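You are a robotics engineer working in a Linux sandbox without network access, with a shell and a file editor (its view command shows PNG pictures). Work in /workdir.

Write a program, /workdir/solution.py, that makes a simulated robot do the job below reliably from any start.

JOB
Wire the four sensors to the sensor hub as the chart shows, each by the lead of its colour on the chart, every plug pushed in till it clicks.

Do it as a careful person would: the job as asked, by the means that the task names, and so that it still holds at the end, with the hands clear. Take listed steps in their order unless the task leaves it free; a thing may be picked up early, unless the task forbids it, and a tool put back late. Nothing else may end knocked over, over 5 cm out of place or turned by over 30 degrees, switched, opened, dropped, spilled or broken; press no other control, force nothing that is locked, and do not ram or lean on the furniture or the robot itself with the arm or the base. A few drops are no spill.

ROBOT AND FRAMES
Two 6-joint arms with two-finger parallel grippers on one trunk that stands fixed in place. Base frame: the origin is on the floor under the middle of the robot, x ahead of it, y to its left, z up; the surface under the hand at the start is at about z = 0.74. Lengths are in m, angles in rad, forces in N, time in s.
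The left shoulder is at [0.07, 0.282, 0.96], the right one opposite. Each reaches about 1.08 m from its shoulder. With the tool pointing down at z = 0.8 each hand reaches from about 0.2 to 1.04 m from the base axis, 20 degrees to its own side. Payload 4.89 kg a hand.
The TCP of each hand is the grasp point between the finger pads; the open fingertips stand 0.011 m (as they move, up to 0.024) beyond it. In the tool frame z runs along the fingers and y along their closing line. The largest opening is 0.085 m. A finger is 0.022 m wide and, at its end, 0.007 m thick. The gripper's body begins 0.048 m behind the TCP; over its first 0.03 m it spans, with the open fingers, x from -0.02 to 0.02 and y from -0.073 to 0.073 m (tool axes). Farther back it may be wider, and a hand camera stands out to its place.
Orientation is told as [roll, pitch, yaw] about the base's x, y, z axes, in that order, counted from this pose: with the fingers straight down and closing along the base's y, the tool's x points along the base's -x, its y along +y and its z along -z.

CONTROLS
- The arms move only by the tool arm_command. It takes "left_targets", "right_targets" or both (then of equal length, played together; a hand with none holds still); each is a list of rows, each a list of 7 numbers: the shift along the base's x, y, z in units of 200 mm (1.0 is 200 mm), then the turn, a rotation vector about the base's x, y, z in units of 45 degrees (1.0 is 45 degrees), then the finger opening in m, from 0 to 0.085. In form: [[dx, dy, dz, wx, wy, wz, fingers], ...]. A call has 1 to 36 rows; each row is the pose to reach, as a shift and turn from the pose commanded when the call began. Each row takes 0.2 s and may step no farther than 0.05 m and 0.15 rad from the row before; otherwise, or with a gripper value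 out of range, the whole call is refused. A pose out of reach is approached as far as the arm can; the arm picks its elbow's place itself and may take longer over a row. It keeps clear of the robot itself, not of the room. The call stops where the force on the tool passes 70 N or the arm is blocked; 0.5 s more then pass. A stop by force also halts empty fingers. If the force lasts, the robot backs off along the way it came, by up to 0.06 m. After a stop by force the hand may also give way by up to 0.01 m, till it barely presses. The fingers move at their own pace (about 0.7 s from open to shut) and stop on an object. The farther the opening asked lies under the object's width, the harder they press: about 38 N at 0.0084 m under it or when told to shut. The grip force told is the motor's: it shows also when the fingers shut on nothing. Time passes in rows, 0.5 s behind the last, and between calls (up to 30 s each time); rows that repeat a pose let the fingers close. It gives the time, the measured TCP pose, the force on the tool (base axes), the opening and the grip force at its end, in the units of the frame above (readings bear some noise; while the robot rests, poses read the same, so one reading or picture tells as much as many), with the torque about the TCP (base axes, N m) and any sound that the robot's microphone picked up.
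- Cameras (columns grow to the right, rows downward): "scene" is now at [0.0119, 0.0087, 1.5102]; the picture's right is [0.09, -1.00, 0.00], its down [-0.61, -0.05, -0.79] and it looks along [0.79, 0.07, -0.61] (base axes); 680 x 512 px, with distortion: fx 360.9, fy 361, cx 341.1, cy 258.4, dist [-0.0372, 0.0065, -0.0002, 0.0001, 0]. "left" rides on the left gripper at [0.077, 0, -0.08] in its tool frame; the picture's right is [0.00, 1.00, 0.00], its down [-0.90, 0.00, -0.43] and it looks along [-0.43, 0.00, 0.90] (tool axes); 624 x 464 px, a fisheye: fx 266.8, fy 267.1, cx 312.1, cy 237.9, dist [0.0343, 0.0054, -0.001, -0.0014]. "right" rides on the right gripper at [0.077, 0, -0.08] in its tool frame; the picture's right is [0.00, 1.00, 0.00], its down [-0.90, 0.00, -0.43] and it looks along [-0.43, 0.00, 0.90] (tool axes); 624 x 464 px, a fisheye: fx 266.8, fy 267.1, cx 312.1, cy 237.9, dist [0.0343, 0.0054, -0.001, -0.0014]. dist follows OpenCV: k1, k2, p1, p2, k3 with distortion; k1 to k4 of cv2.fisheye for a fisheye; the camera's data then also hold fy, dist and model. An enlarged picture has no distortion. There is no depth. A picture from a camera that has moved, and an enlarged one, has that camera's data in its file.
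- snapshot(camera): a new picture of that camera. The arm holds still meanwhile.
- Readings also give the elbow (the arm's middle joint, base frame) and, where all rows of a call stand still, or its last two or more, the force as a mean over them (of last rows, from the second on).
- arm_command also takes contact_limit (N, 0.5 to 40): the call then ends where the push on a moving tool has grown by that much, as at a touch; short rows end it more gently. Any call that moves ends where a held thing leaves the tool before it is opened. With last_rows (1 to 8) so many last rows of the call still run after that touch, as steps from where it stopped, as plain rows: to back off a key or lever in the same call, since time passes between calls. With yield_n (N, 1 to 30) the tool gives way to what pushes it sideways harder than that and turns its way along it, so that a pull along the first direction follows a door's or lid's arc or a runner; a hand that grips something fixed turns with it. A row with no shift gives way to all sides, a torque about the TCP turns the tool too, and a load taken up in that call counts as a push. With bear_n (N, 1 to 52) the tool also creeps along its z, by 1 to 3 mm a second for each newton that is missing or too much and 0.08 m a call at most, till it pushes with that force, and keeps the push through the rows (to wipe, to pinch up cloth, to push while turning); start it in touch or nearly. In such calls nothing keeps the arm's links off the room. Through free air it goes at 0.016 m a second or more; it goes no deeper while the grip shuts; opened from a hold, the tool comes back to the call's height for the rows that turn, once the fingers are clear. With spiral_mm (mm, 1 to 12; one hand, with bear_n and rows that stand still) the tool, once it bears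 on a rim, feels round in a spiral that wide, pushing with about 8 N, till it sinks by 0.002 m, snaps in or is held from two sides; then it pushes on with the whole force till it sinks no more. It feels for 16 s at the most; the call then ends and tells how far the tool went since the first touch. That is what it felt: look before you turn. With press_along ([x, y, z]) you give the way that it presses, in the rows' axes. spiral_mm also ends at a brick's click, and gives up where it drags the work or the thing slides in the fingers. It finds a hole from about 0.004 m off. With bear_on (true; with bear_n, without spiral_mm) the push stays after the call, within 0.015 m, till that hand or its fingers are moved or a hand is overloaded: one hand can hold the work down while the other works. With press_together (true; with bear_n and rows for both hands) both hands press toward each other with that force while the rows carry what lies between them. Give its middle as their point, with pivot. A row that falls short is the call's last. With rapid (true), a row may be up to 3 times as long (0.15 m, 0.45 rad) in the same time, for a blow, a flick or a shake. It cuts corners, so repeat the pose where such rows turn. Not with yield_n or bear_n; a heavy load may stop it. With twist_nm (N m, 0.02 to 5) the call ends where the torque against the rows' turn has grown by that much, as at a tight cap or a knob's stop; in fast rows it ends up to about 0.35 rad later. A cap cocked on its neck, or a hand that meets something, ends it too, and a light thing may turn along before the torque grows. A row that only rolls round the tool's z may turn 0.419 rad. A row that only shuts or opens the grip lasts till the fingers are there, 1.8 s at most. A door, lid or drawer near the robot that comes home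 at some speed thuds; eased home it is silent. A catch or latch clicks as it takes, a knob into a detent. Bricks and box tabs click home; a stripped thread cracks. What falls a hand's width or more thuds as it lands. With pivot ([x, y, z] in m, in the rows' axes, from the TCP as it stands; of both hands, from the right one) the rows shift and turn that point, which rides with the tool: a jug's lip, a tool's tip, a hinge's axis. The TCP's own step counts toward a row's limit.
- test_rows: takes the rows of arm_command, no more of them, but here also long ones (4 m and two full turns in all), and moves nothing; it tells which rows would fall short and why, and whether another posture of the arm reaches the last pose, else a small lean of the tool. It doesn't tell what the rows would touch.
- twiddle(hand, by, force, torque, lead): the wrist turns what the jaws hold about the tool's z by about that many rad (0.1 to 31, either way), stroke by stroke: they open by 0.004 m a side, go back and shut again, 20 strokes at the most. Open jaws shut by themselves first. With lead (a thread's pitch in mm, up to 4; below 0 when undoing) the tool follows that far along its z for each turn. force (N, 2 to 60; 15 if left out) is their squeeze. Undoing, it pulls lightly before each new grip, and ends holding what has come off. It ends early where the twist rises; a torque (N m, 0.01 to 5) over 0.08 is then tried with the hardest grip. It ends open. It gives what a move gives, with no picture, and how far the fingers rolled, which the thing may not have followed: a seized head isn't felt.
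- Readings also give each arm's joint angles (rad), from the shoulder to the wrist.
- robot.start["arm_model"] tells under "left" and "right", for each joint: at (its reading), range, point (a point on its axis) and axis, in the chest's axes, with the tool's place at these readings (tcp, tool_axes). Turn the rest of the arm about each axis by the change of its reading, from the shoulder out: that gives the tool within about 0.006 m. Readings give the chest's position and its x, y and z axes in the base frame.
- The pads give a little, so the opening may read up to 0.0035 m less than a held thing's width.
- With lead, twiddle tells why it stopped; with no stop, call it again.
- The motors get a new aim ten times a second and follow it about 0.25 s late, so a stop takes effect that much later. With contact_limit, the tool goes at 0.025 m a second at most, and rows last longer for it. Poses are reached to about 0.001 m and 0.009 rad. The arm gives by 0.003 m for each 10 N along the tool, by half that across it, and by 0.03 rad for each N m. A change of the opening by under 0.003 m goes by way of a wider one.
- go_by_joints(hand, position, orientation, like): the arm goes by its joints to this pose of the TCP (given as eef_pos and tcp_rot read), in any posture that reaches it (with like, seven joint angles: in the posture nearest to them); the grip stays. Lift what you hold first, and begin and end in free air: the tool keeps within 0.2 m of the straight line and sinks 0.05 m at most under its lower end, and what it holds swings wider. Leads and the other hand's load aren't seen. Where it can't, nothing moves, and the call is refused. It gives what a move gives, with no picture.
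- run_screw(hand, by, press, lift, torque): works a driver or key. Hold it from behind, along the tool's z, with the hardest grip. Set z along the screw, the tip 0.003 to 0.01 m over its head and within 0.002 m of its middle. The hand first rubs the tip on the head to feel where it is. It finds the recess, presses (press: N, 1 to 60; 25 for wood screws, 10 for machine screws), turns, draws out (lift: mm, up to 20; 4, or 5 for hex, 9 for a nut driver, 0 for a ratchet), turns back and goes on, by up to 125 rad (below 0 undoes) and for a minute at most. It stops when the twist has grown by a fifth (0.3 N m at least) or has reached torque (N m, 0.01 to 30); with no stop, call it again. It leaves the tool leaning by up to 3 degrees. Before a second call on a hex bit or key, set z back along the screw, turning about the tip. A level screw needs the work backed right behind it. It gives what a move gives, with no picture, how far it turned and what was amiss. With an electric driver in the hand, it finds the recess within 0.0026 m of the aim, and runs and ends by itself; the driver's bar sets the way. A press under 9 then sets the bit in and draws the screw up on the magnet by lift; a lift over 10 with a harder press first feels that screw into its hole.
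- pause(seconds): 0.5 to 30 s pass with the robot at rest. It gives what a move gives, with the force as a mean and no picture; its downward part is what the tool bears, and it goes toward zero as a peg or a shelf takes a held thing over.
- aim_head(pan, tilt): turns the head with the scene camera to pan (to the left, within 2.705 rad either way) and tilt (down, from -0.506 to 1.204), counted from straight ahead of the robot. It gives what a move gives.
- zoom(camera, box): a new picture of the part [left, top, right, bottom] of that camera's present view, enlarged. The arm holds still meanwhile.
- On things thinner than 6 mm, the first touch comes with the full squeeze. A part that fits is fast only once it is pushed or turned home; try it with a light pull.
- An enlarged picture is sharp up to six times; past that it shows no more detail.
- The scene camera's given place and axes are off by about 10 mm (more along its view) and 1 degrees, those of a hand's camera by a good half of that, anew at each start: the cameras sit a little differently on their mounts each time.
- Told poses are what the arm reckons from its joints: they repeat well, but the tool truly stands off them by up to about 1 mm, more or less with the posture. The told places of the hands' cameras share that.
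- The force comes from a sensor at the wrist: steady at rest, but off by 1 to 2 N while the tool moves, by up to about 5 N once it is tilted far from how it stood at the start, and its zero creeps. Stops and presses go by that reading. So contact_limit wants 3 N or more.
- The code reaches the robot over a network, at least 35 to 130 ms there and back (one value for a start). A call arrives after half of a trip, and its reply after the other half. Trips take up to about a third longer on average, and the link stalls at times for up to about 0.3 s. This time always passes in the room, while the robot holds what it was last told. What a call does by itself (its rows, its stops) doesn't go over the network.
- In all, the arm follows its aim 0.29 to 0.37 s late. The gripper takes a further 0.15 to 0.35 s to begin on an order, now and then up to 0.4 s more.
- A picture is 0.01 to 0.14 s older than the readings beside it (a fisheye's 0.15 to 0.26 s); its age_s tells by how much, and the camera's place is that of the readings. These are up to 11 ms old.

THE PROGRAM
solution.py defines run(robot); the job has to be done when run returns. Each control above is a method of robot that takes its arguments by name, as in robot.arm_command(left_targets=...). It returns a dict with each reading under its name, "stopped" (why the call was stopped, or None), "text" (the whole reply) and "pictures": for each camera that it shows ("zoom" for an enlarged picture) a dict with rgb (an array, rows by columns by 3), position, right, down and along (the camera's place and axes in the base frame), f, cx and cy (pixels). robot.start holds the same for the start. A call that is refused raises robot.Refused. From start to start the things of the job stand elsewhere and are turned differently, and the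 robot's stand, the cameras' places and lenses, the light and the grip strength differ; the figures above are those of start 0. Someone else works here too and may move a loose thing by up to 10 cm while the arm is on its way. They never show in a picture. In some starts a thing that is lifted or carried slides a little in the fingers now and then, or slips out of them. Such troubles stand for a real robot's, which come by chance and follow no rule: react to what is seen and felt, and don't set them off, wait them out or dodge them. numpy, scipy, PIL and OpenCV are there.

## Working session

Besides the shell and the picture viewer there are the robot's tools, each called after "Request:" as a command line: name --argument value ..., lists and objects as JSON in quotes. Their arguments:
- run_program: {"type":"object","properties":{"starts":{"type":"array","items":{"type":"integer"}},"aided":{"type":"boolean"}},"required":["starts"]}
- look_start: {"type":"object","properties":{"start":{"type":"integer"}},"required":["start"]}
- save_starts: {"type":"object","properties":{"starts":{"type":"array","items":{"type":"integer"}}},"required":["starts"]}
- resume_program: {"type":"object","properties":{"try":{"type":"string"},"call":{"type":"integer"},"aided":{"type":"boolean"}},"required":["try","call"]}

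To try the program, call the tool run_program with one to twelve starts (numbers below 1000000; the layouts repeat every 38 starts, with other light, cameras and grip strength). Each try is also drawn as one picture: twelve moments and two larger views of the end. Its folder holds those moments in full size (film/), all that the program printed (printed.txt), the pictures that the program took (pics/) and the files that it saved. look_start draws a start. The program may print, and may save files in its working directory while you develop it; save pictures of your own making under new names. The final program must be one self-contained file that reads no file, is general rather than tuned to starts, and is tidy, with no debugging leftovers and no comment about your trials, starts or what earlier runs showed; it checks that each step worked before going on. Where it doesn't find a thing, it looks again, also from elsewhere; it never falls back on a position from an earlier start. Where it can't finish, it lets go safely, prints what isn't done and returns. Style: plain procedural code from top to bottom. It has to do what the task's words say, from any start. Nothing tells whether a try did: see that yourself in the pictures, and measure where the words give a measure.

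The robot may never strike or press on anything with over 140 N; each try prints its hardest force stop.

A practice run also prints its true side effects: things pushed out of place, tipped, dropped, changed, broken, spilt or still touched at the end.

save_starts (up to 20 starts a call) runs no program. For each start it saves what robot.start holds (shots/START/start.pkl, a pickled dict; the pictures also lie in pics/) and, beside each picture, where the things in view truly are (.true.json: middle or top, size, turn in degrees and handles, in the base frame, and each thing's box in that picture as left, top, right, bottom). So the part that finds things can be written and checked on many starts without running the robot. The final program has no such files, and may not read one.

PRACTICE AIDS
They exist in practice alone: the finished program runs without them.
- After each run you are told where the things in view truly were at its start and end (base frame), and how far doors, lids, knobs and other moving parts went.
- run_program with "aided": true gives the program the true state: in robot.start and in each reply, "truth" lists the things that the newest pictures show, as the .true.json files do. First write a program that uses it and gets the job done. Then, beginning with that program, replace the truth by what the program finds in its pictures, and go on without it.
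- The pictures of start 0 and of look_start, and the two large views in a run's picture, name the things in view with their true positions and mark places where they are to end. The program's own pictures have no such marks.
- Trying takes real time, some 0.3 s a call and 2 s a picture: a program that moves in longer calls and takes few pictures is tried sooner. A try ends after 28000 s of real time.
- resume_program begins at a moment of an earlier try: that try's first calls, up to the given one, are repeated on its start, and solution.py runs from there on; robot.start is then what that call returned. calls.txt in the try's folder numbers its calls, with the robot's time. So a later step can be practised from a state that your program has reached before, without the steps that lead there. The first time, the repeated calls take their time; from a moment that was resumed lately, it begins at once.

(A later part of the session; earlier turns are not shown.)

```bash
cd /workdir && sed -n 260,640p solution.py
```

```text
        pixels = pixels[np.ptp(pixels / cast, axis=1) < 0.3 * np.max(pixels / cast, axis=1)]
    if len(pixels) < 100:
        return np.ones(3, np.float32) if cast is None else cast
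    return np.median(pixels / pixels.mean(1, keepdims=True), 0)


def add_colours(picture, cast):
    """Add white-balanced planes: `grey`, and for each hue its strength (`tint`) and where it clearly is (`mask`)."""
    blurred = cv2.GaussianBlur(picture["rgb"].astype(np.float32), (0, 0), 0.7)
    image = blurred / colour_cast(blurred, cast)
    clipped = np.clip((blurred - 240) / 10, 0, 1)  # such a channel is taken to be no dimmer than the rest
    image += clipped * (image.max(2, keepdims=True) - image)
    hue, saturation, value = cv2.split(cv2.cvtColor(image, cv2.COLOR_RGB2HSV))
    strength = np.maximum(value * (saturation - 0.1) - 1.5, 0)
    picture["grey"] = image.mean(2)
    picture["tint"], picture["mask"] = {}, {}
    for name, (middle, width) in HUES.items():
        off = np.abs((hue - middle + 180) % 360 - 180)
        picture["tint"][name] = strength * (off < width * 1.2)
        picture["mask"][name] = ((off < width) & (saturation > 0.36) & (strength > 4)).astype(np.float32)
    return picture


def camera_now(job, camera):
    """The data of a camera where it now stands, without a picture."""
    if camera == "scene":
        return job["head"]
    position, axes = hand_pose(job, camera)
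    right, down, along = CAMERA_AXES @ axes.T
    lens = job["robot"].start["pictures"][camera]
    return dict(lens, position=position + axes @ CAMERA_PLACE, right=right, down=down, along=along)


def look(job, camera, points, least=50):
    """An enlarged picture that shows the given points."""
    view = camera_now(job, camera)
    pixels = project(corrected(view, job["fix"][camera]), np.reshape(points, (-1, 3)))
    size = np.array(view["rgb"].shape[1::-1])
    half = np.clip(np.ptp(pixels, axis=0) / 2, least, size / 2 - 1)
    middle = np.clip((pixels.min(0) + pixels.max(0)) / 2, half, size - 1 - half)
    box = [int(v) for v in (*(middle - half), *(middle + half))]
    told = job["robot"].zoom(camera=camera, box=box)["pictures"]["zoom"]
    picture = add_colours(corrected(told, job["fix"][camera]), job["cast"][camera])
    picture["told"] = {key: value for key, value in told.items() if key != "rgb"}
    return picture


def look_around(job, camera, point, radius):
    view = camera_now(job, camera)
    sight = unit(point - view["position"])
    across = unit(np.cross(view["down"], sight))
    down = np.cross(sight, across)
    return look(job, camera, point + radius * np.array([across, -across, down, -down]))


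def camera_pose(target, heading, lean, elevation, distance):
    """The tool pose whose camera sees `target` from that far, down the given elevation, along the heading."""
    axes = tool_axes(heading, lean)
    return target - distance * direction(heading, -elevation) - axes @ CAMERA_PLACE, axes


def peak(scores):
    """Column and row of the highest score, to a fraction of a cell."""
    row, column = np.unravel_index(np.argmax(scores), scores.shape)
    place = []
    for line, k in ((scores[row], column), (scores[:, column], row)):
        bend = line[k - 1] - 2 * line[k] + line[k + 1] if 0 < k < len(line) - 1 else 0
        place.append(k + (0.5 * (line[k - 1] - line[k + 1]) / bend if bend < 0 else 0))
    return np.array(place)


# ---------------------------------------------------------------------------------------------------- the rail

def guess_rails(picture):
    """Rough poses of the rail, best first, from pairs of an orange and a blue block that stand the right way apart."""
    xs, ys = np.arange(0.6, 1.15, 0.004), np.arange(-0.7, 0.7, 0.004)
    points = grid(np.array([0, 0, TABLE_Z + 0.07]), np.array([1.0, 0, 0]), np.array([0, 1.0, 0]), xs, ys)
    blocks = {}
    for colour in ("orange", "blue"):
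        density = cv2.GaussianBlur(sample(picture, picture["mask"][colour], points), (0, 0), 3.0)
        tops = (density == cv2.dilate(density, np.ones((15, 15), np.uint8))) & (density > 0.3)
        blocks[colour] = list(zip(points[tops], density[tops]))
    guesses = []
    for right, right_density in blocks["orange"]:
        for left, left_density in blocks["blue"]:
            span = SENSORS["mark sensor"] - SENSORS["chain encoder"]
            misfit, yaw = abs(np.linalg.norm(left - right) - span), wrap(heading_of(left - right) - np.pi / 2)
            if misfit < 0.06 and abs(yaw) < 0.7:
                middle = right - (left - right) * SENSORS["chain encoder"] / span - 0.02 * direction(yaw)
                guesses.append((10 * misfit - right_density - left_density, [*middle[:2], TABLE_Z + SOCKET_HEIGHT, yaw]))
    return [np.array(rail) for _, rail in sorted(guesses)]


def face_points(rail, middle, half_width, half_height, cell):
    """A grid on the plane of the sockets around `middle`, as seen from the front."""
    columns, rows = round(half_width / cell), round(half_height / cell)
    return grid(middle, -rail_axes(rail)[:, 1], -UP, np.arange(-columns, columns + 1) * cell, np.arange(-rows, rows + 1) * cell)


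def find_circle(picture, rail, middle, radius, reach):
    """The pixel at the middle of a dark disc with a light rim that lies near `middle` on the face, or None."""
    width = 0.0002 + 0.035 * radius
    cell = width * 0.6
    size = round((radius + 4 * width) / cell)
    points = face_points(rail, middle, reach + size * cell, reach + size * cell, cell)
    patch = np.log(sample(picture, picture["grey"], points, np.nan) + 15)
    if np.isnan(patch).mean() > 0.5:
        return None
    patch = np.nan_to_num(patch, nan=float(np.nanmin(patch)))
    x, y = np.meshgrid(*[np.arange(-size, size + 1) * cell] * 2)
    rim, core = (np.exp(-0.5 * ((np.hypot(x, y) - radius - side * 1.3 * width) / width) ** 2) for side in (1, -1))
    sector = np.floor((np.arctan2(y, x) + np.pi / 8) / (np.pi / 4)) % 8
    answers = []
    for k in range(8):
        kernel = rim * (sector == k) / rim[sector == k].sum() - core * (sector == k) / core[sector == k].sum()
        answers.append(cv2.filter2D(patch, -1, kernel.astype(np.float32))[size:-size, size:-size])
    answers = np.sort(answers, axis=0)
    all_round = answers[:4].mean(0)
    if all_round.max() < 0.05:
        return None
    column, row = peak(answers.mean(0) - 0.5 * (all_round < 0.5 * all_round.max())) + size
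    return project(picture, points[0, 0] + column * (points[0, 1] - points[0, 0]) + row * (points[1, 0] - points[0, 0]))


def find_ports(picture, rail, doubt):
    """The pixels of the hub's six ports, by name, when the rail stands within `doubt` of the given pose."""
    x, y = np.meshgrid(np.arange(-112, 113), np.arange(-12, 18))
    pattern = np.min([np.hypot(x + 1000 * place, y) for place in PORTS.values()], axis=0) > 1000 * PORT_RADIUS
    pattern = cv2.GaussianBlur(pattern.astype(np.float32), (0, 0), 1.0)
    best = (0.5, None)
    for depth in np.arange(-doubt, doubt + 1e-6, 0.005):
        for turn in (-0.04, -0.02, 0.0, 0.02, 0.04):
            guess = np.r_[from_rail(rail, [depth, 0, 0]), rail[3] + turn]
            points = face_points(guess, guess[:3], 0.115 + doubt, 0.025 + 1.5 * doubt, 0.001)
            scores = cv2.matchTemplate(sample(picture, picture["grey"], points), pattern, cv2.TM_CCOEFF_NORMED)
            if scores.max() > best[0]:
                row, column = np.unravel_index(np.argmax(scores), scores.shape)
                best = (scores.max(), np.r_[points[row + 12, column + 112], guess[3]])
    if best[1] is None:
        return {}
    found = {port: find_circle(picture, best[1], socket_place(best[1], port), PORT_RADIUS, 0.005) for port in PORTS}
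    return {port: pixel for port, pixel in found.items() if pixel is not None}


def fit_rail(sightings, rail, rail_doubt, mount_doubt):
    """The rail's pose and the camera's error on its mount that explain sightings (camera data, socket, pixel)."""
    def misses(x):
        result = []
        for told, socket, pixel in sightings:
            place = socket_place(x[:4], socket)
            result.extend((project(corrected(told, x[4:]), place) - pixel) / pixels_per_metre(told, place))
        return np.array(result)

    def residuals(x):
        scaled = misses(x) / 0.0003
        return np.r_[scaled / (1 + scaled ** 2 / 4) ** 0.25, (x[:4] - rail) / rail_doubt, x[4:] / np.repeat(mount_doubt, 3)]

    x = least_squares(residuals, np.r_[rail, np.zeros(6)], x_scale=0.01).x
    return x[:4], x[4:], np.percentile(np.abs(misses(x)), 90)


def hub_points(rail, margin):
    return from_rail(rail, [[0, y * (0.11 + margin), z * (0.03 + margin)] for y in (-1, 1) for z in (-1, 1)])


def find_rail_and_chart(job):
    """Find the rail and read the chart with the head camera, turning the head if need be.  Gives the wiring or None."""
    for pan, tilt in ((0.0, 0.72), (0.3, 0.65), (-0.3, 0.65), (0.0, 0.55), (0.0, 0.85)):
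        take_note(job, job["robot"].aim_head(pan=pan, tilt=tilt))
        take_note(job, job["robot"].pause(seconds=0.5))
        job["head"] = job["robot"].snapshot(camera="scene")["pictures"]["scene"]
        for guess in guess_rails(add_colours(dict(job["head"]), job["cast"]["scene"]))[:3]:
            hub = look(job, "scene", hub_points(guess, 0.05))
            job["head sightings"] = [(hub["told"], port, pixel) for port, pixel in find_ports(hub, guess, 0.035).items()]
            if len(job["head sightings"]) < len(PORTS):
                continue
            rail, fix, miss = fit_rail(job["head sightings"], guess, [0.1, 0.1, 1e-4, 0.02], [0.006, 0.01])
            chart = look(job, "scene", from_rail(rail, [[0.1, y, z] for y in (-0.38, 0.38) for z in (0.0, 0.32)]))
            wiring = read_chart(chart, corrected(hub, fix), rail) if miss < 0.002 else None
            if wiring:
                job["rail"]["scene"] = rail
                return wiring
    return None


def calibrate_hand(job, hand):
    """Look at the sockets from several sides, to learn where the rail stands and how the hand's camera sits."""
    side = SIDE[hand]
    outer = "feed eye" if hand == "left" else "chain encoder"
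    rail = prior = job["rail"]["scene"].copy()
    sightings, doubt = [], 0.04
    views = [(None, -0.1, 0.6, 0.29), (None, -0.65, 0.4, 0.22), (outer, 0.0, 0.6, 0.2), (None, 0.5, 0.65, 0.24),
             (None, -0.2, 0.95, 0.22), (None, -0.35, 0.55, 0.32), (None, 0.2, 0.5, 0.26), (outer, -0.3, 0.7, 0.18)]
    good = 0
    for socket, turn, elevation, distance in views:
        target = socket_place(rail, socket) if socket else rail[:3]
        pose = camera_pose(target, rail[3] + side * turn, np.pi / 2 - 0.42 - elevation, elevation, distance)
        if not in_reach(hand, *pose) or (doubt > 0.02 and distance < 0.25):
            continue
        move(job, hand, [pose], WIDE_OPEN, rest=2)
        if socket:
            picture = look_around(job, hand, target, 0.03)
            found = {socket: find_circle(picture, rail, target, HOLE_RADIUS, 0.01)}
        else:
            picture = look(job, hand, hub_points(rail, doubt * 0.7))
            found = find_ports(picture, rail, doubt)
        found = [(picture["told"], name, pixel) for name, pixel in found.items() if pixel is not None]
        if len(found) >= (1 if socket else 5):
            fitted, fix, miss = fit_rail(sightings + found, prior, [0.05, 0.05, 0.001, 0.05], [0.004, 0.008])
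            if miss < 0.0012:
                sightings, rail, job["fix"][hand], doubt, good = sightings + found, fitted, fix, 0.015, good + 1
        if good == 5:
            break
    job["rail"][hand] = rail
    park(job, hand)
    return good >= 3



# ---------------------------------------------------------------------------------------------------- the chart

def find_bars(picture, rail):
    """The two ends of each lead drawn on the chart, as pixels, by colour."""
    bars = {}
    for colour in COLOURS:
        mask = cv2.morphologyEx(picture["mask"][colour].astype(np.uint8), cv2.MORPH_CLOSE, np.ones((5, 7), np.uint8))
        count, labels, stats, middles = cv2.connectedComponentsWithStats(mask)
        for k in sorted(range(1, count), key=lambda k: stats[k, cv2.CC_STAT_AREA]):
            height = on_plane(picture, middles[k], rail[:3], direction(rail[3]))[2] - rail[2]
            if stats[k, cv2.CC_STAT_WIDTH] < 50 or height < 0.05:
                continue
            pixels = np.argwhere(labels == k)[:, ::-1] - middles[k]
            along = np.linalg.svd(pixels, full_matrices=False)[2][0]
            along *= np.sign(along[0])
            lengths, widths = pixels @ along, pixels @ [-along[1], along[0]]
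            if 5 < np.ptp(lengths) / (np.ptp(widths) + 1) < 13:
                bars[colour] = middles[k] + np.outer([lengths.min(), lengths.max()], along)
    return bars


def last_glyph(patch):
    """The rightmost dark character of a grey patch, scaled to a standard size, and its aspect; or None."""
    paper, ink = np.percentile(patch, (80, 2))
    stats = cv2.connectedComponentsWithStats((patch < (paper + ink) / 2).astype(np.uint8))[2]
    inner = [box for box in stats[1:, :4] if box[3] > 0.3 * len(patch) and box[2] > 0.15 * box[3] and min(box[:2]) > 0
             and box[0] + box[2] < patch.shape[1] and box[1] + box[3] < len(patch)]
    if not inner or paper < 1.3 * ink:
        return None
    x, y, width, height = max(inner, key=lambda box: box[0])
    glyph = cv2.resize(patch[y:y + height, x:x + width], (14, 24), interpolation=cv2.INTER_AREA)
    return unit((glyph - glyph.mean()).ravel()), width / height


def read_chart(picture, hub_picture, rail):
    """For each colour of lead the hub port and the sensor that the chart gives it, or None.

    A sensor is known by the colour of its symbol, and a port's number by its likeness to the numbers on the hub."""
    bars = find_bars(picture, rail)
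    if len(bars) < len(COLOURS):
        return None
    order = sorted(bars, key=lambda colour: bars[colour][0, 1])
    flat_ends = np.array([[x, 130.0 * row + 70] for row in range(len(order)) for x in (330, 670)])
    mapping = cv2.findHomography(np.concatenate([bars[colour] for colour in order]), flat_ends)[0]
    if mapping is None:
        return None
    grey, blue, orange = (cv2.warpPerspective(plane, mapping, (940, 540))
                          for plane in (picture["grey"], picture["mask"]["blue"], picture["mask"]["orange"]))
    places = [face_points(rail, socket_place(rail, port) + 0.0215 * UP, 0.013, 0.0125, 0.0003) for port in PORTS]
    numbers = [last_glyph(sample(hub_picture, hub_picture["grey"], points)) for points in places]
    glyphs = [last_glyph(grey[130 * row + 15:130 * row + 105, 700:895]) for row in range(len(order))]
    if any(glyph is None for glyph in numbers + glyphs):
        return None
    likeness = np.array([[shape @ other - 0.3 * abs(np.log(aspect / other_aspect)) for other, other_aspect in numbers]
                         for shape, aspect in glyphs])
    symbols = []  # for each row, how well its symbol suits the black, blue, grey and orange sensor
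    for row in range(len(order)):
        inside = np.s_[130 * row + 45:130 * row + 80, 45:75]
        darkness = 1 - np.median(grey[inside]) / (np.percentile(grey[130 * row:130 * row + 130], 75) + 1)
        colourful = blue[inside].mean() + orange[inside].mean()
        symbols.append([darkness - colourful, blue[inside].mean(), 1 - darkness - colourful, orange[inside].mean()])
    ports, sensors = likeness.argmax(1), np.argmax(symbols, 1)
    if likeness.max(1).min() < 0.7 or len(set(ports)) < len(order) or len(set(sensors)) < len(order):
        return None
    return {colour: (list(PORTS)[port], list(SENSORS)[sensor]) for colour, port, sensor in zip(order, ports, sensors)}


# ---------------------------------------------------------------------------------------------------- seeing plugs

def on_plug(picture, middle, axis, places):
    """Points of a plug, given as lengths along its axis, toward the camera and to the side."""
    sight = picture["position"] - middle
    facing = unit(sight - dot(sight, axis) * axis)
    frame = np.stack(np.broadcast_arrays(axis, facing, np.cross(axis, facing)), -2)
    return middle[..., None, :] + places @ frame


def round_plug(lengths, radius, degrees):
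    return np.array([[t, radius * np.cos(a), radius * np.sin(a)] for t in lengths for a in np.radians(degrees)])


def plug_score(picture, colour, middle, axis):
    """How much the picture looks like a plug of that colour at each given pose: near 1 for a clear one.

    Where a lead of another colour shows, it may hide the plug, so that counts neither way."""
    def shares(places):
        return np.moveaxis(sample(picture, image, on_plug(picture, middle, axis, places)).mean(-2), -1, 0)

    others = np.max([picture["mask"][other] for other in COLOURS if other != colour], axis=0)
    image = cv2.GaussianBlur(np.dstack([picture["mask"][colour], cv2.dilate(others, None)]), (0, 0), 0.8)
    own, hidden = shares(round_plug((-0.008, -0.004, 0.0, 0.004, 0.009), BARREL_RADIUS, (-55, -18, 18, 55)))
    tail, tail_hidden = shares(round_plug((-0.015, -0.019, -0.023, -0.027), 0.001, (-90, 90)))
    score = 1.3 * np.minimum(own + 0.7 * hidden, np.minimum(2 * own, 1)) + 0.4 * np.minimum(tail + 0.6 * tail_hidden, 1) - 0.7
    for weight, places in ((0.5, round_plug((-0.008, -0.003, 0.003, 0.008), 0.0102, (-90, 90))),
                           (0.2, round_plug((-0.018, -0.022), 0.008, (-90, 90))),
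                           (0.4, round_plug((0.0135, 0.017), BARREL_RADIUS, (-50, 0, 50))),
                           (0.2, round_plug((0.024, 0.028), 0.001, (0,)))):
        score -= weight * shares(places)[0]
    return score


def top_view(picture, rail, middle, half_size, height):
    """A grid of millimetres at some height over the table around `middle`, and where each colour shows on it."""
    xs, ys = (np.arange(-half, half, 0.001) for half in half_size)
    points = grid(np.r_[middle[:2], table_height(rail) + height], np.array([1.0, 0, 0]), np.array([0, 1.0, 0]), xs, ys)
    masks = sample(picture, np.dstack([picture["mask"][colour] for colour in COLOURS]), points)
    masks = masks * open_table(rail, points)[..., None]
    return points, dict(zip(COLOURS, np.moveaxis(masks, -1, 0)))


def find_plugs(picture, colour, points, mask):
    """The plugs of a colour that a top view shows: (score, middle, axis)."""
    density = cv2.GaussianBlur(mask, (0, 0), 5.0)
    tops = (density == cv2.dilate(density, np.ones((13, 13), np.uint8))) & (density > 0.42)
    found = []
    for place in points[tops][np.argsort(-density[tops])][:10]:
        heading, score = 0.0, 0.0
        for shifts, turns in ((np.arange(-3, 4) * 0.003, np.arange(-12, 12) * np.pi / 12),
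                              (np.arange(-3, 4) * 0.0008, np.arange(-4, 5) * 0.04)):
            x, y, turn = (v.ravel() for v in np.meshgrid(shifts, shifts, heading + turns))
            places = place + np.stack([x, y, 0 * x], -1)
            scores = plug_score(picture, colour, places, direction(turn))
            place, heading, score = places[scores.argmax()], turn[scores.argmax()], scores.max()
        if score > 0.5:
            found.append((score, place, direction(heading)))
    return distinct(found)


def distinct(plugs):
    """The best of every group of findings that lie on the same spot."""
    kept = []
    for plug in sorted(plugs, key=lambda plug: -plug[0]):
        if all(np.linalg.norm(plug[1] - other[1]) > 0.012 for other in kept):
            kept.append(plug)
    return kept


def plug_outline(picture, middle, axis, held):
    """Points on the outline of a plug's coloured part, and the ways they face.  The fingers hide a held plug's sides."""
    near_side = np.sign(dot(picture["position"] - middle, axis).mean())
    barrel = round_plug(np.linspace(-0.008, 0.009, 7), BARREL_RADIUS, (-90, 90))
    relief = [round_plug([length], 0.0029 + 0.17 * (length - RELIEF_END), (-90, 90)) for length in (-0.02, -0.018, -0.016)]
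    sides = np.zeros((0, 3)) if held else np.concatenate([barrel, *relief])
    front = round_plug([BARREL_END], BARREL_RADIUS, np.linspace(-66, 66, 13))
    back = round_plug([0.002 - BARREL_END], BARREL_RADIUS - 0.002, (-68, -60, -52, -44, -36, 36, 44, 52, 60, 68))
    back[:, 1] *= near_side
    tangents = np.r_[sides * 0 + [1, 0, 0], np.cross([1, 0, 0], np.r_[front, back])]
    points = on_plug(picture, middle, axis, np.r_[sides, front, back])
    normals = unit(np.cross(on_plug(picture, middle, axis, tangents) - middle[..., None, :], points - picture["position"]))
    normals *= np.sign(dot(normals, points - middle[..., None, :]))
    points[..., -len(back):, :] += 0.002 * normals[..., -len(back):, :]
    return points, normals


def fit_plug(picture, colour, middle, axis, doubts, frame=np.eye(3), held=False):
    """Move a plug's pose till its outline lies on the picture's edges.  Gives the pose and the share of it that fits.

    `doubts` tells how far the pose may be off: along the axes of `frame`, then in turns about them."""
    def pose(x):
        shift, turn = (x[..., :3] * doubts[:3]) @ frame.T, (x[..., 3:] * doubts[3:]) @ frame.T
        return middle + shift, Rotation.from_rotvec(turn).apply(axis)
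```

```bash
cd /workdir && sed -n 640,1040p solution.py
```

```text
    def misses(x):
        points, normals = plug_outline(picture, *pose(x), held)
        return dot(points - edges, normals)[:, 0]

    def residuals(x):
        scaled = misses(x) / (reach / 6)
        return np.r_[weights * scaled / (1 + scaled ** 2) ** 0.35, x]

    x = np.zeros(6)
    if held:
        guesses = np.zeros((33 * 33 * 13, 6))
        guesses[:, [0, 2, 4]] = np.stack(np.meshgrid(*[np.linspace(-4, 4, n) for n in (33, 33, 13)]), -1).reshape(-1, 3)
        points, normals = plug_outline(picture, *pose(guesses), held)
        inside, outside = (sample(picture, picture["tint"][colour], points + side * 0.0007 * normals) for side in (-1, 1))
        contrast = (inside - outside) / (inside + outside + 0.2 * inside.max() + 1)
        x = guesses[np.argmax(contrast.mean(1) - 0.004 * (guesses ** 2).sum(1))]
    for reach in (0.0025, 0.0018, 0.0012, 0.0012)[held:]:
        points, normals = plug_outline(picture, *pose(x), held)
        steps = np.arange(-reach - 0.0004, reach + 0.0004, 0.0001)
        across = points[:, None] + normals[:, None] * steps[:, None]
        profiles = cv2.blur(sample(picture, picture["tint"][colour], across), (3, 1))
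        drops = (profiles[:, :-8] - profiles[:, 8:]) / (profiles.max(1, keepdims=True) + 0.25 * profiles.max() + 1)
        strongest = drops.max(1, keepdims=True)
        near = np.abs(np.arange(drops.shape[1]) - drops.argmax(1)[:, None]) < 7
        share = np.maximum(drops - 0.6 * strongest, 0) * near + 1e-9
        edges = points + normals * (share @ steps[4:-4] / share.sum(1))[:, None]
        weights = np.clip(3 * (strongest[:, 0] - 0.1), 0, 1)
        x = least_squares(residuals, x, max_nfev=12, ftol=1e-3).x
    return *pose(x), np.mean(weights * (np.abs(misses(x)) < 0.0005))


# ---------------------------------------------------------------------------------------------------- the leads

def seated_pose(rail, socket):
    return from_rail(rail, [0.0005 - COLLAR_END, SOCKETS[socket], 0.0]), direction(rail[3])


def colour_for(job, socket):
    return next(colour for colour, sockets in job["wiring"].items() if socket in sockets)


def open_sockets(job, colour):
    return [socket for socket in job["wiring"][colour] if socket not in job["seated"]]


def loose_plugs(job, pictures, rail, middle, half_size):
    """The plugs that lie in a rectangle around `middle` and do not sit in a socket."""
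    views = [top_view(picture, rail, middle, half_size, LYING_Z) for picture in pictures]
    plugs = []
    for colour in COLOURS:
        fixed = [seated_pose(rail, socket)[0] for socket in job["seated"] if colour_for(job, socket) == colour]
        found = []
        for picture, (points, masks) in zip(pictures, views):
            for score, place, axis in find_plugs(picture, colour, points, masks[colour]):
                sight = unit(place - picture["position"])
                if all(np.linalg.norm(np.cross(point - place, sight)) > 0.011 for point in fixed):
                    found.append((score, place, axis))
        plugs += [{"colour": colour, "middle": place, "axis": axis, "picture": best_view(pictures, place)}
                  for _, place, axis in distinct(found)[:len(open_sockets(job, colour))]]
    return plugs


def best_view(pictures, point):
    return min(pictures, key=lambda picture: np.abs(project(picture, point) / picture["rgb"].shape[1::-1] - 0.5).max())


def pieces(mask):
    return np.sum(cv2.connectedComponentsWithStats(mask)[2][1:, cv2.CC_STAT_AREA] > 30)


def spread(mask, cells):
    return cv2.dilate(mask, cv2.getStructuringElement(cv2.MORPH_ELLIPSE, (2 * cells + 1,) * 2))


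def find_leads(job, plugs, middle, half_size):
    """For each colour: the loose plugs, the places that the lead covers, whether it is in a pile and which leads lie on it."""
    views = [top_view(picture, job["rail"]["scene"], middle, half_size, CABLE_RADIUS) for picture in job["views"]]
    leads, masks = {}, {}
    for colour in COLOURS:
        mask = (np.max([view[1][colour] for view in views], axis=0) > 0.4).astype(np.uint8)
        _, labels, stats, _ = cv2.connectedComponentsWithStats(mask)
        masks[colour] = mask * (stats[labels, cv2.CC_STAT_AREA] > 30)
    cuts = {(colour, other): pieces(masks[colour]) - pieces(masks[colour] | spread(masks[other], 3) & spread(masks[colour], 10))
            for colour, other in itertools.permutations(COLOURS, 2)}
    for colour, mask in masks.items():
        under = [other for other in COLOURS if other != colour and cuts[colour, other] > max(cuts[other, colour], 0)]
        piled = any(np.any(spread(mask, 4) & masks[other]) for other in COLOURS if other != colour and other not in job["laid"])
        leads[colour] = {"colour": colour, "plugs": [plug for plug in plugs if plug["colour"] == colour],
                         "places": views[0][0][mask > 0][::5], "piled": piled, "under": under}
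    return leads


def survey(job):
    """Look over the table with the head camera.  Gives the leads, and forgets plugs that left their sockets."""
    rail = job["rail"]["scene"]
    corners = np.array([[x, y, -SOCKET_HEIGHT] for x in (0.1, -0.34) for y in (-0.25, 0.25)])
    job["views"] = [look(job, "scene", from_rail(rail, corners + [0, y, 0])) for y in (0.42, 0.0, -0.42)]
    for socket in sorted(job["seated"]):
        middle, axis = seated_pose(rail, socket)
        picture = best_view(job["views"], middle)
        points = on_plug(picture, middle, axis, round_plug(np.linspace(-0.008, 0.008, 5), BARREL_RADIUS, (-40, -15, 15, 40)))
        if sample(picture, picture["mask"][colour_for(job, socket)], points).mean() < 0.25:
            job["seated"].remove(socket)
    table = from_rail(rail, [-0.12, 0, 0]), (0.23, TABLE_END + 0.02)
    return find_leads(job, loose_plugs(job, job["views"], rail, *table), *table)


def trace_cable(picture, colour, start, heading, rail, length):
    """Follow a cable over the table.  Gives points on it, 8 mm apart, and its headings there."""
    image = cv2.GaussianBlur(picture["mask"][colour], (0, 0), 0.0012 * pixels_per_metre(picture, start))
    points, headings, point, gap = [], [], start.copy(), 0
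    turns = np.linspace(-0.45, 0.45, 19)
    for _ in range(round(length / 0.008)):
        point[2] = max(point[2] - 0.0012, table_height(rail) + CABLE_RADIUS)
        ahead = point + direction(heading + turns)[:, None] * np.array([0.005, 0.008, 0.011, 0.014, 0.017])[:, None]
        scores = sample(picture, image, ahead).mean(1) - 0.4 * turns ** 2
        heading += turns[scores.argmax()]
        point = point + 0.008 * direction(heading)
        gap = gap + 1 if scores.max() < 0.3 else 0
        if gap > 3:
            break
        if not gap:
            points.append(point.copy())
            headings.append(heading)
    return np.reshape(points, (-1, 3)), np.array(headings)


# ---------------------------------------------------------------------------------------------------- planning

def gripper_points(opening):
    """Points on the outside of the gripper, in the tool's frame."""
    inner = opening / 2
    points = [*itertools.product((0.06, 0.082, 0.103), (-0.016, 0.016), (-0.115, -0.074)),
              *itertools.product((-0.06, -0.045), (-0.02, 0.0, 0.02), (-0.128, -0.082))]
    for height in np.arange(0.0, 0.1, 0.012):
        outer = np.interp(height, (0.0, 0.008, 0.05, 0.096), (inner + 0.007, inner + 0.014, inner + 0.033, 0.067))
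        half = 0.011 if height < 0.04 else 0.02
        across = np.linspace(inner, outer, 2 + int((outer - inner) / 0.016))
        points += itertools.product((-half, 0.0, half), np.r_[across, -across], [FINGERTIP - height])
    return np.array(points)


def fixture_clearance(job, rail, points):
    """How far each group of points keeps from the rail, the chart and the seated plugs."""
    plugs = [((-0.04, SOCKETS[socket] - 0.009, -0.009), (0.0, SOCKETS[socket] + 0.009, 0.009)) for socket in job["seated"]]
    x, y, z = np.moveaxis(to_rail(rail, points).astype(np.float32), -1, 0)
    nearest = np.ones_like(x)
    for (x0, y0, z0), (x1, y1, z1) in FIXTURES + plugs:
        nearest = np.minimum(nearest, np.maximum.reduce([x0 - x, x - x1, y0 - y, y - y1, z0 - z, z - z1]))
    return nearest.min(-1)


def plug_clearance(plugs, points):
    """How far each group of points keeps from some loose plugs."""
    nearest = np.ones(points.shape[:-2])
    for plug in plugs:
        offsets = points - plug["middle"]
        along = np.clip(offsets @ plug["axis"], -0.008, COLLAR_END)
        distances = np.linalg.norm(offsets - along[..., None] * plug["axis"], axis=-1)
        nearest = np.minimum(nearest, distances.min(-1) - BARREL_RADIUS)
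    return nearest


def spine_of(plug, rail):
    """Places along a plug and the first stretch of its cable: points, headings, radii and lengths from the middle."""
    lengths = np.array([0.012, 0.006, 0.0, -0.006, -0.012, -0.018])
    points = plug["middle"] + lengths[:, None] * plug["axis"]
    heading, tail = heading_of(plug["axis"]), plug["middle"] + RELIEF_END * plug["axis"]
    cable, headings = trace_cable(plug["picture"], plug["colour"], tail, heading + np.pi, rail, 0.2)
    return (np.r_[points, cable], np.r_[np.full(len(points), heading), headings - np.pi],
            np.repeat([BARREL_RADIUS, CABLE_RADIUS], [len(points), len(cable)]),
            np.r_[lengths, RELIEF_END - 0.008 * np.arange(1, len(cable) + 1)])


def clutter_image(picture, colour, points, radii):
    """Where the picture shows leads, leaving out the given stretch of the lead of one colour."""
    own = picture["mask"][colour].copy()
    pixels = np.round(project(picture, points)).astype(int).tolist()
    widths = 2 * (radii + 0.0025) * pixels_per_metre(picture, points)
    for first, second, width in zip(pixels, pixels[1:], widths):
        cv2.line(own, first, second, 0.0, int(width) + 1)
    return np.max([own] + [picture["mask"][other] for other in COLOURS if other != colour], axis=0)


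def rate_grasps(job, rail, picture, clutter, others, points, axes, radius, opening):
    """The TCP's places for taking the lead at `points` with the given tool axes, and how awkward each grasp is."""
    corners = np.array([*itertools.product((-0.011, 0.011), (-opening / 2 - 0.007, opening / 2 + 0.007), [FINGERTIP])])
    drop = -(axes[:, 2] @ corners.T).min(1)
    depth = np.maximum((table_height(rail) + drop - points[:, 2]) / -axes[:, 2, 2], FINGERTIP - 0.008)
    positions = points - depth[:, None] * axes[:, :, 2]
    shape = gripper_points(opening)
    body = positions[:, None] + shape @ axes.transpose(0, 2, 1)
    hard = np.minimum(fixture_clearance(job, rail, body), fixture_clearance(job, rail, body - HOVER * axes[:, None, :, 2]))
    soft = plug_clearance(others, body[:, shape[:, 2] > 0.005])
    cost = 20.0 * (hard < 0.001) + 0.8 * np.clip(1 - hard / 0.006, 0, 1)
    cost += 5.0 * (soft < -0.002) + np.clip(0.6 - soft / 0.005, 0, 1)
    cost += 400 * np.maximum(min(0.005, radius) - (FINGERTIP - depth), 0) + 20.0 * (depth > FINGERTIP - 0.0008)
    level = unit(axes.transpose(0, 2, 1)[:, :2] * [1, 1, 0])
    for low, high, height, weight in ((0.0, radius, 2 * radius, 16.0), (radius + 0.002, opening / 2 + 0.008, CABLE_RADIUS, 8.0)):
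        across = np.linspace(low, high, 5)
        spots = points[:, None] + np.array([*itertools.product(np.linspace(-0.013, 0.013, 9), np.r_[across, -across])]) @ level
        spots[..., 2] = table_height(rail) + height
        cost += weight * sample(picture, clutter, spots).mean(1)
    return positions, cost


def grasp_choices(job, rail, plug, others, least_lean):
    """Ways to take a plug, least awkward first.  With a lean they hold it ready for a socket; without, they only move it."""
    proper = least_lean is not None
    points, headings, radii, lengths = spine_of(plug, rail)
    clutter = clutter_image(plug["picture"], plug["colour"], points, radii)
    others = [other for other in others if 0.012 < np.linalg.norm(other["middle"] - plug["middle"]) < 0.3]
    rise = np.arcsin(plug["axis"][2])
    if proper:
        points, lengths = plug["middle"] + np.outer([0.0, -0.004], plug["axis"]), np.array([0.0, -0.004])
        leans = (least_lean + rise, least_lean + rise + 0.15)
        groups = [((0, 1), (0, -0.2, 0.2, -0.4, 0.4), leans, np.linspace(-0.3, 0.3, 9), opening) for opening in (0.028, 0.022)]
    else:
        cable = range(8, min(len(points), 20), 2)
        groups = [(range(6), (0, -0.4, 0.4, np.pi), (0.0, 0.4), np.linspace(-0.4, 0.4, 9), opening)
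                  for opening in (0.028, 0.022)]
        groups += [(cable, (0, np.pi), (0.0,), (0.0, -0.1, 0.1), 0.014)] * (len(cable) > 0)
    choices = []
    for *values, opening in groups:
        place, twist, lean, roll = np.array([*itertools.product(*values)]).T
        place = place.astype(int)
        axes = tool_axes(headings[place] + twist, np.maximum(lean, 0.0), roll)
        radius = radii[place[0]]
        positions, cost = rate_grasps(job, rail, plug["picture"], clutter, others, points[place], axes, radius, opening)
        cost += 1.2 * np.abs(np.sin(twist)) + 0.5 * np.abs(roll) + 0.5 * (lean - lean.min()) + 0.2 * (opening == 0.022)
        cost += (40 if proper else 10) * np.abs(lengths[place])
        choices += [{"cost": cost[k], "position": positions[k], "axes": axes[k], "opening": opening, "proper": proper,
                     "length": lengths[place[k]], "point": points[place[k]]} for k in np.flatnonzero(cost < 15)]
    return sorted(choices, key=lambda grasp: grasp["cost"])


def hover_pose(grasp):
    return grasp["position"] - HOVER * grasp["axes"][:, 2], grasp["axes"]


def best_grasp(choices, hand):
    """The first of the choices that the hand can reach."""
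    reachable = (grasp for grasp in choices[:150]
                 if in_reach(hand, grasp["position"], grasp["axes"]) and in_reach(hand, *hover_pose(grasp)))
    return next(reachable, {"cost": np.inf})


def lean_for(job, hand, socket):
    """The least lean of the tool with which a hand reaches a socket, or None."""
    rail = job["rail"][hand]
    for lean in np.arange(LEAN, 0.51, 0.05):
        axes = tool_axes(rail[3], lean)
        if in_reach(hand, seated_pose(rail, socket)[0] + 0.003 * direction(rail[3]) - 0.016 * axes[:, 2], axes):
            return lean
    return None


def setbacks_near(job, colour, places, radius):
    """How often taking a lead has failed near each of the places."""
    return sum(np.linalg.norm(places - spot, axis=-1) < radius for other, spot in job["setbacks"] if other == colour)


def grasp_for(job, rail, hand, plug, plugs, socket):
    """The best grasp that holds a plug ready for a socket or, if that is too awkward, the best one to move it."""
    lean = lean_for(job, hand, socket)
    setbacks = setbacks_near(job, plug["colour"], plug["middle"], 0.025)
    grasp = best_grasp(grasp_choices(job, rail, plug, plugs, lean), hand)
    if lean is not None and grasp["cost"] + 0.5 * setbacks > AWKWARD:
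        grasp = best_grasp(grasp_choices(job, rail, plug, plugs, None), hand)
    return dict(grasp, cost=grasp["cost"] + setbacks + 3.0 * (not grasp.get("proper")))


def choose_plug(job, lead, plugs):
    """The plug of a lead to take next, the hand for it and the socket it is meant for; or None."""
    rail, steps = job["rail"]["scene"], []
    for plug, hand, socket in itertools.product(lead["plugs"], SIDE, open_sockets(job, lead["colour"])):
        y = to_rail(rail, plug["middle"])[1]
        cost = grasp_for(job, rail, hand, plug, plugs, socket)["cost"] + 3 * (lean_for(job, hand, socket) or LEAN)
        steps.append((cost + 15 * abs(y - SOCKETS[socket]) - 0.3 * SIDE[hand] * (y + SOCKETS[socket]), plug, hand, socket))
    cost, *step = min(steps, key=lambda step: step[0], default=[np.inf])
    return step if np.isfinite(cost) else None


def anchors_of(job, colour):
    """Where the cable of a lead leaves those of its plugs that are seated."""
    poses = [seated_pose(job["rail"]["scene"], socket) for socket in job["wiring"][colour] if socket in job["seated"]]
    return [middle + RELIEF_END * axis for middle, axis in poses]


def ends_of(job, lead):
    """Where a lead's plugs are known to be, loose or seated."""
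    return np.reshape([plug["middle"] for plug in lead["plugs"]] + anchors_of(job, lead["colour"]), (-1, 3))


def bend_of(job, lead, places):
    """The one of the places that lies farthest from the lead's plugs."""
    distances = np.linalg.norm(places[:, None] - ends_of(job, lead), axis=2).min(1, initial=HALF_LEAD + 0.03)
    return places[np.argmax(distances * (distances < HALF_LEAD + 0.02))]


def cable_grasps(job, rail, picture, lead, plugs, middle):
    """Ways to take a lead by its cable near the bend, which lies about at `middle`; least awkward first."""
    points, masks = top_view(picture, rail, middle, (0.13, 0.13), CABLE_RADIUS)
    on_cable = cv2.GaussianBlur(masks[lead["colour"]], (0, 0), 1.0) > 0.7
    places = points[::3, ::3][on_cable[::3, ::3]]
    if len(places) < 10:
        return []
    bend = bend_of(job, lead, places)
    places = places[(to_rail(rail, places)[:, 0] > TABLE_FRONT + 0.003) & (np.linalg.norm(places - bend, axis=1) < 0.13)]
    if len(places) == 0:
        return []
    own = picture["mask"][lead["colour"]]
    headings = np.arange(-18, 18) * np.pi / 36
    lines = places[:, None, None] + direction(headings)[:, None] * np.linspace(-0.011, 0.011, 12)[:, None]
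    fits = sample(picture, cv2.GaussianBlur(own, (0, 0), 0.001 * pixels_per_metre(picture, middle)), lines).mean(-1)
    headings = headings[fits.argmax(1)]
    places, headings, fits = np.tile(places, (2, 1)), np.r_[headings, headings + np.pi], np.tile(fits.max(1), 2)
    axes, opening = tool_axes(headings), 0.018
    clutter = np.max([picture["mask"][other] for other in COLOURS if other != lead["colour"]], axis=0)
    positions, cost = rate_grasps(job, rail, picture, clutter, plugs, places, axes, CABLE_RADIUS, opening)
    tips = np.array([*itertools.product((-0.012, 0.0, 0.012), (-0.016, -0.012, -0.008, 0.008, 0.012, 0.016))])
    offsets = np.maximum(np.linalg.norm(places - bend, axis=1), np.linalg.norm(places - middle, axis=1) - 0.025)
    cost += 8 * sample(picture, own, places[:, None] + tips @ axes.transpose(0, 2, 1)[:, :2]).mean(1)
    cost += 1.5 * (1 - fits) + 25 * offsets + setbacks_near(job, lead["colour"], places, 0.01)
    return [{"cost": cost[k], "position": positions[k], "axes": axes[k], "opening": opening, "proper": False,
             "length": -HALF_LEAD, "point": places[k], "offset": offsets[k], "bend": bend}
            for k in np.argsort(cost) if cost[k] < 15]


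def reaching(hand, point, axes):
    """The pose that holds the fingertips at a point, tilted outward as far as the arm's reach demands; or None."""
    for tilt in np.arange(0.0, 0.85, 0.05):
        tilted = Rotation.from_rotvec(-tilt * direction(arm_heading(hand, point) + np.pi / 2)).as_matrix() @ axes
        if in_reach(hand, point - (FINGERTIP - CABLE_RADIUS) * tilted[:, 2], tilted):
            return point - (FINGERTIP - CABLE_RADIUS) * tilted[:, 2], tilted
    return None


def is_tangled(job, lead, grasp):
    """Whether a lead is in a pile and lies so that it can be drawn out toward the table's end."""
    bend, ends = to_rail(job["rail"]["scene"], [grasp["bend"], ends_of(job, lead).mean(0)])[:, 1]
    return lead["piled"] and not job["seated"] and np.sign(bend) * (bend - ends) > 0.15


def rising_way(job, rail, lead, grasp):
    """The fingertips' way up till a lead nearly hangs: an arc over its plugs, or a pull that draws it out of a tangle."""
    angles = np.linspace(0, np.pi / 2, 5)[:, None]
    if not is_tangled(job, lead, grasp):
        along = (ends_of(job, lead).mean(0) - grasp["bend"]) * [1, 1, 0]
        return (grasp["point"] + (1 - np.cos(angles)) * along + (0.21 - grasp["offset"]) * np.sin(angles) * UP)[1:]
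    x, y, z = to_rail(rail, grasp["point"])
    first, last = np.array([[min(x, -0.05), y, z + 0.03], [-0.08, SIDE_LANE * np.sign(y), z + 0.03]])
    return from_rail(rail, first + np.sin(angles) * (last - first) + (0.18 - grasp["offset"]) * (1 - np.cos(angles)) * UP)


def carrying_path(job, hand, lead, grasp, lane):
    """The stages, each with its length of step, that lift a lead by its bend and lay it along a lane; or None.

    The hand rises, lifts the plugs slowly so that they do not swing, carries them, and lets them touch down pointing
    at the rail while it draws back and keeps the cable taut."""
    rail = job["rail"][hand]
    hang = HALF_LEAD + grasp["offset"]
    rise = rising_way(job, rail, lead, grasp)
    lifted = np.r_[rise[-1, :2], grasp["point"][2] + hang + (0.1 if job["seated"] else 0.05)]
    arrived = np.r_[from_rail(rail, [-0.1, lane, 0])[:2], lifted[2]]
    lying = heading_of(ends_of(job, lead).mean(0) - grasp["bend"])
    turned = Rotation.from_euler("z", rail[3] - lying).as_matrix() @ grasp["axes"]
    spin = tool_angles(hand, arrived, turned)[2] - tool_angles(hand, lifted, grasp["axes"])[2]
    landing = 0.075 if abs(lane) > (FRONT_LANE + INNER_LANE) / 2 else -0.035
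    slope = [from_rail(rail, [landing - hang * back, lane, hang * up + CABLE_RADIUS - SOCKET_HEIGHT])
             for back, up in ((0.0, 1.12), (0.0, 1.0), (0.3, 0.92), (0.52, 0.84), (0.86, 0.5), (1.0, 0.12), (1.03, 0.025))]
    across = [(lifted + share * (arrived - lifted), share * spin) for share in np.linspace(0.2, 1, 5)]
    stages = [([(point, 0.0) for point in rise], 0.015), ([(lifted, 0.0)], 0.004), (across + [(slope[0], spin)], 0.025),
              ([(point, spin) for point in slope[1:4]], 0.008), ([(point, spin) for point in slope[4:]], 0.02)]
    stages = [([reaching(hand, point, Rotation.from_euler("z", turn).as_matrix() @ grasp["axes"]) for point, turn in way], step)
              for way, step in stages]
    return None if any(pose is None for path, _ in stages for pose in path) else stages


def lane_of(job, lead):
    return np.median(to_rail(job["rail"]["scene"], lead["places"])[:, 1])


def is_astray(job, lead):
    """Whether a loose lead lies anywhere but in the lane that it was carried to."""
    colour = lead["colour"]
    return is_loose(job, colour) and len(lead["places"]) > 0 and abs(lane_of(job, lead) - job["laid"].get(colour, np.inf)) > 0.15


def room_in(job, lane, leads):
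    """How far the middle line of a lane keeps from some leads."""
    rail = job["rail"]["scene"]
    return min([np.abs(to_rail(rail, lead["places"])[:, 1] - lane).min(initial=1.0) for lead in leads], default=1.0)


def choose_lane(job, hand, lead, grasp, leads, wanted):
    """The clear lane in the hand's reach that is nearest to the wanted one: its cost and the way to carry the lead there."""
    others = [other for colour, other in leads.items() if colour != lead["colour"]]
    costs = {lane: abs(lane - wanted) + 20 * max(0.06 - room_in(job, lane, others), 0) for lane in np.linspace(-0.3, 0.3, 31)}
    costs[wanted] = 0.8 * (room_in(job, wanted, [other for other in others if is_astray(job, other)]) < LANE_ROOM)
```

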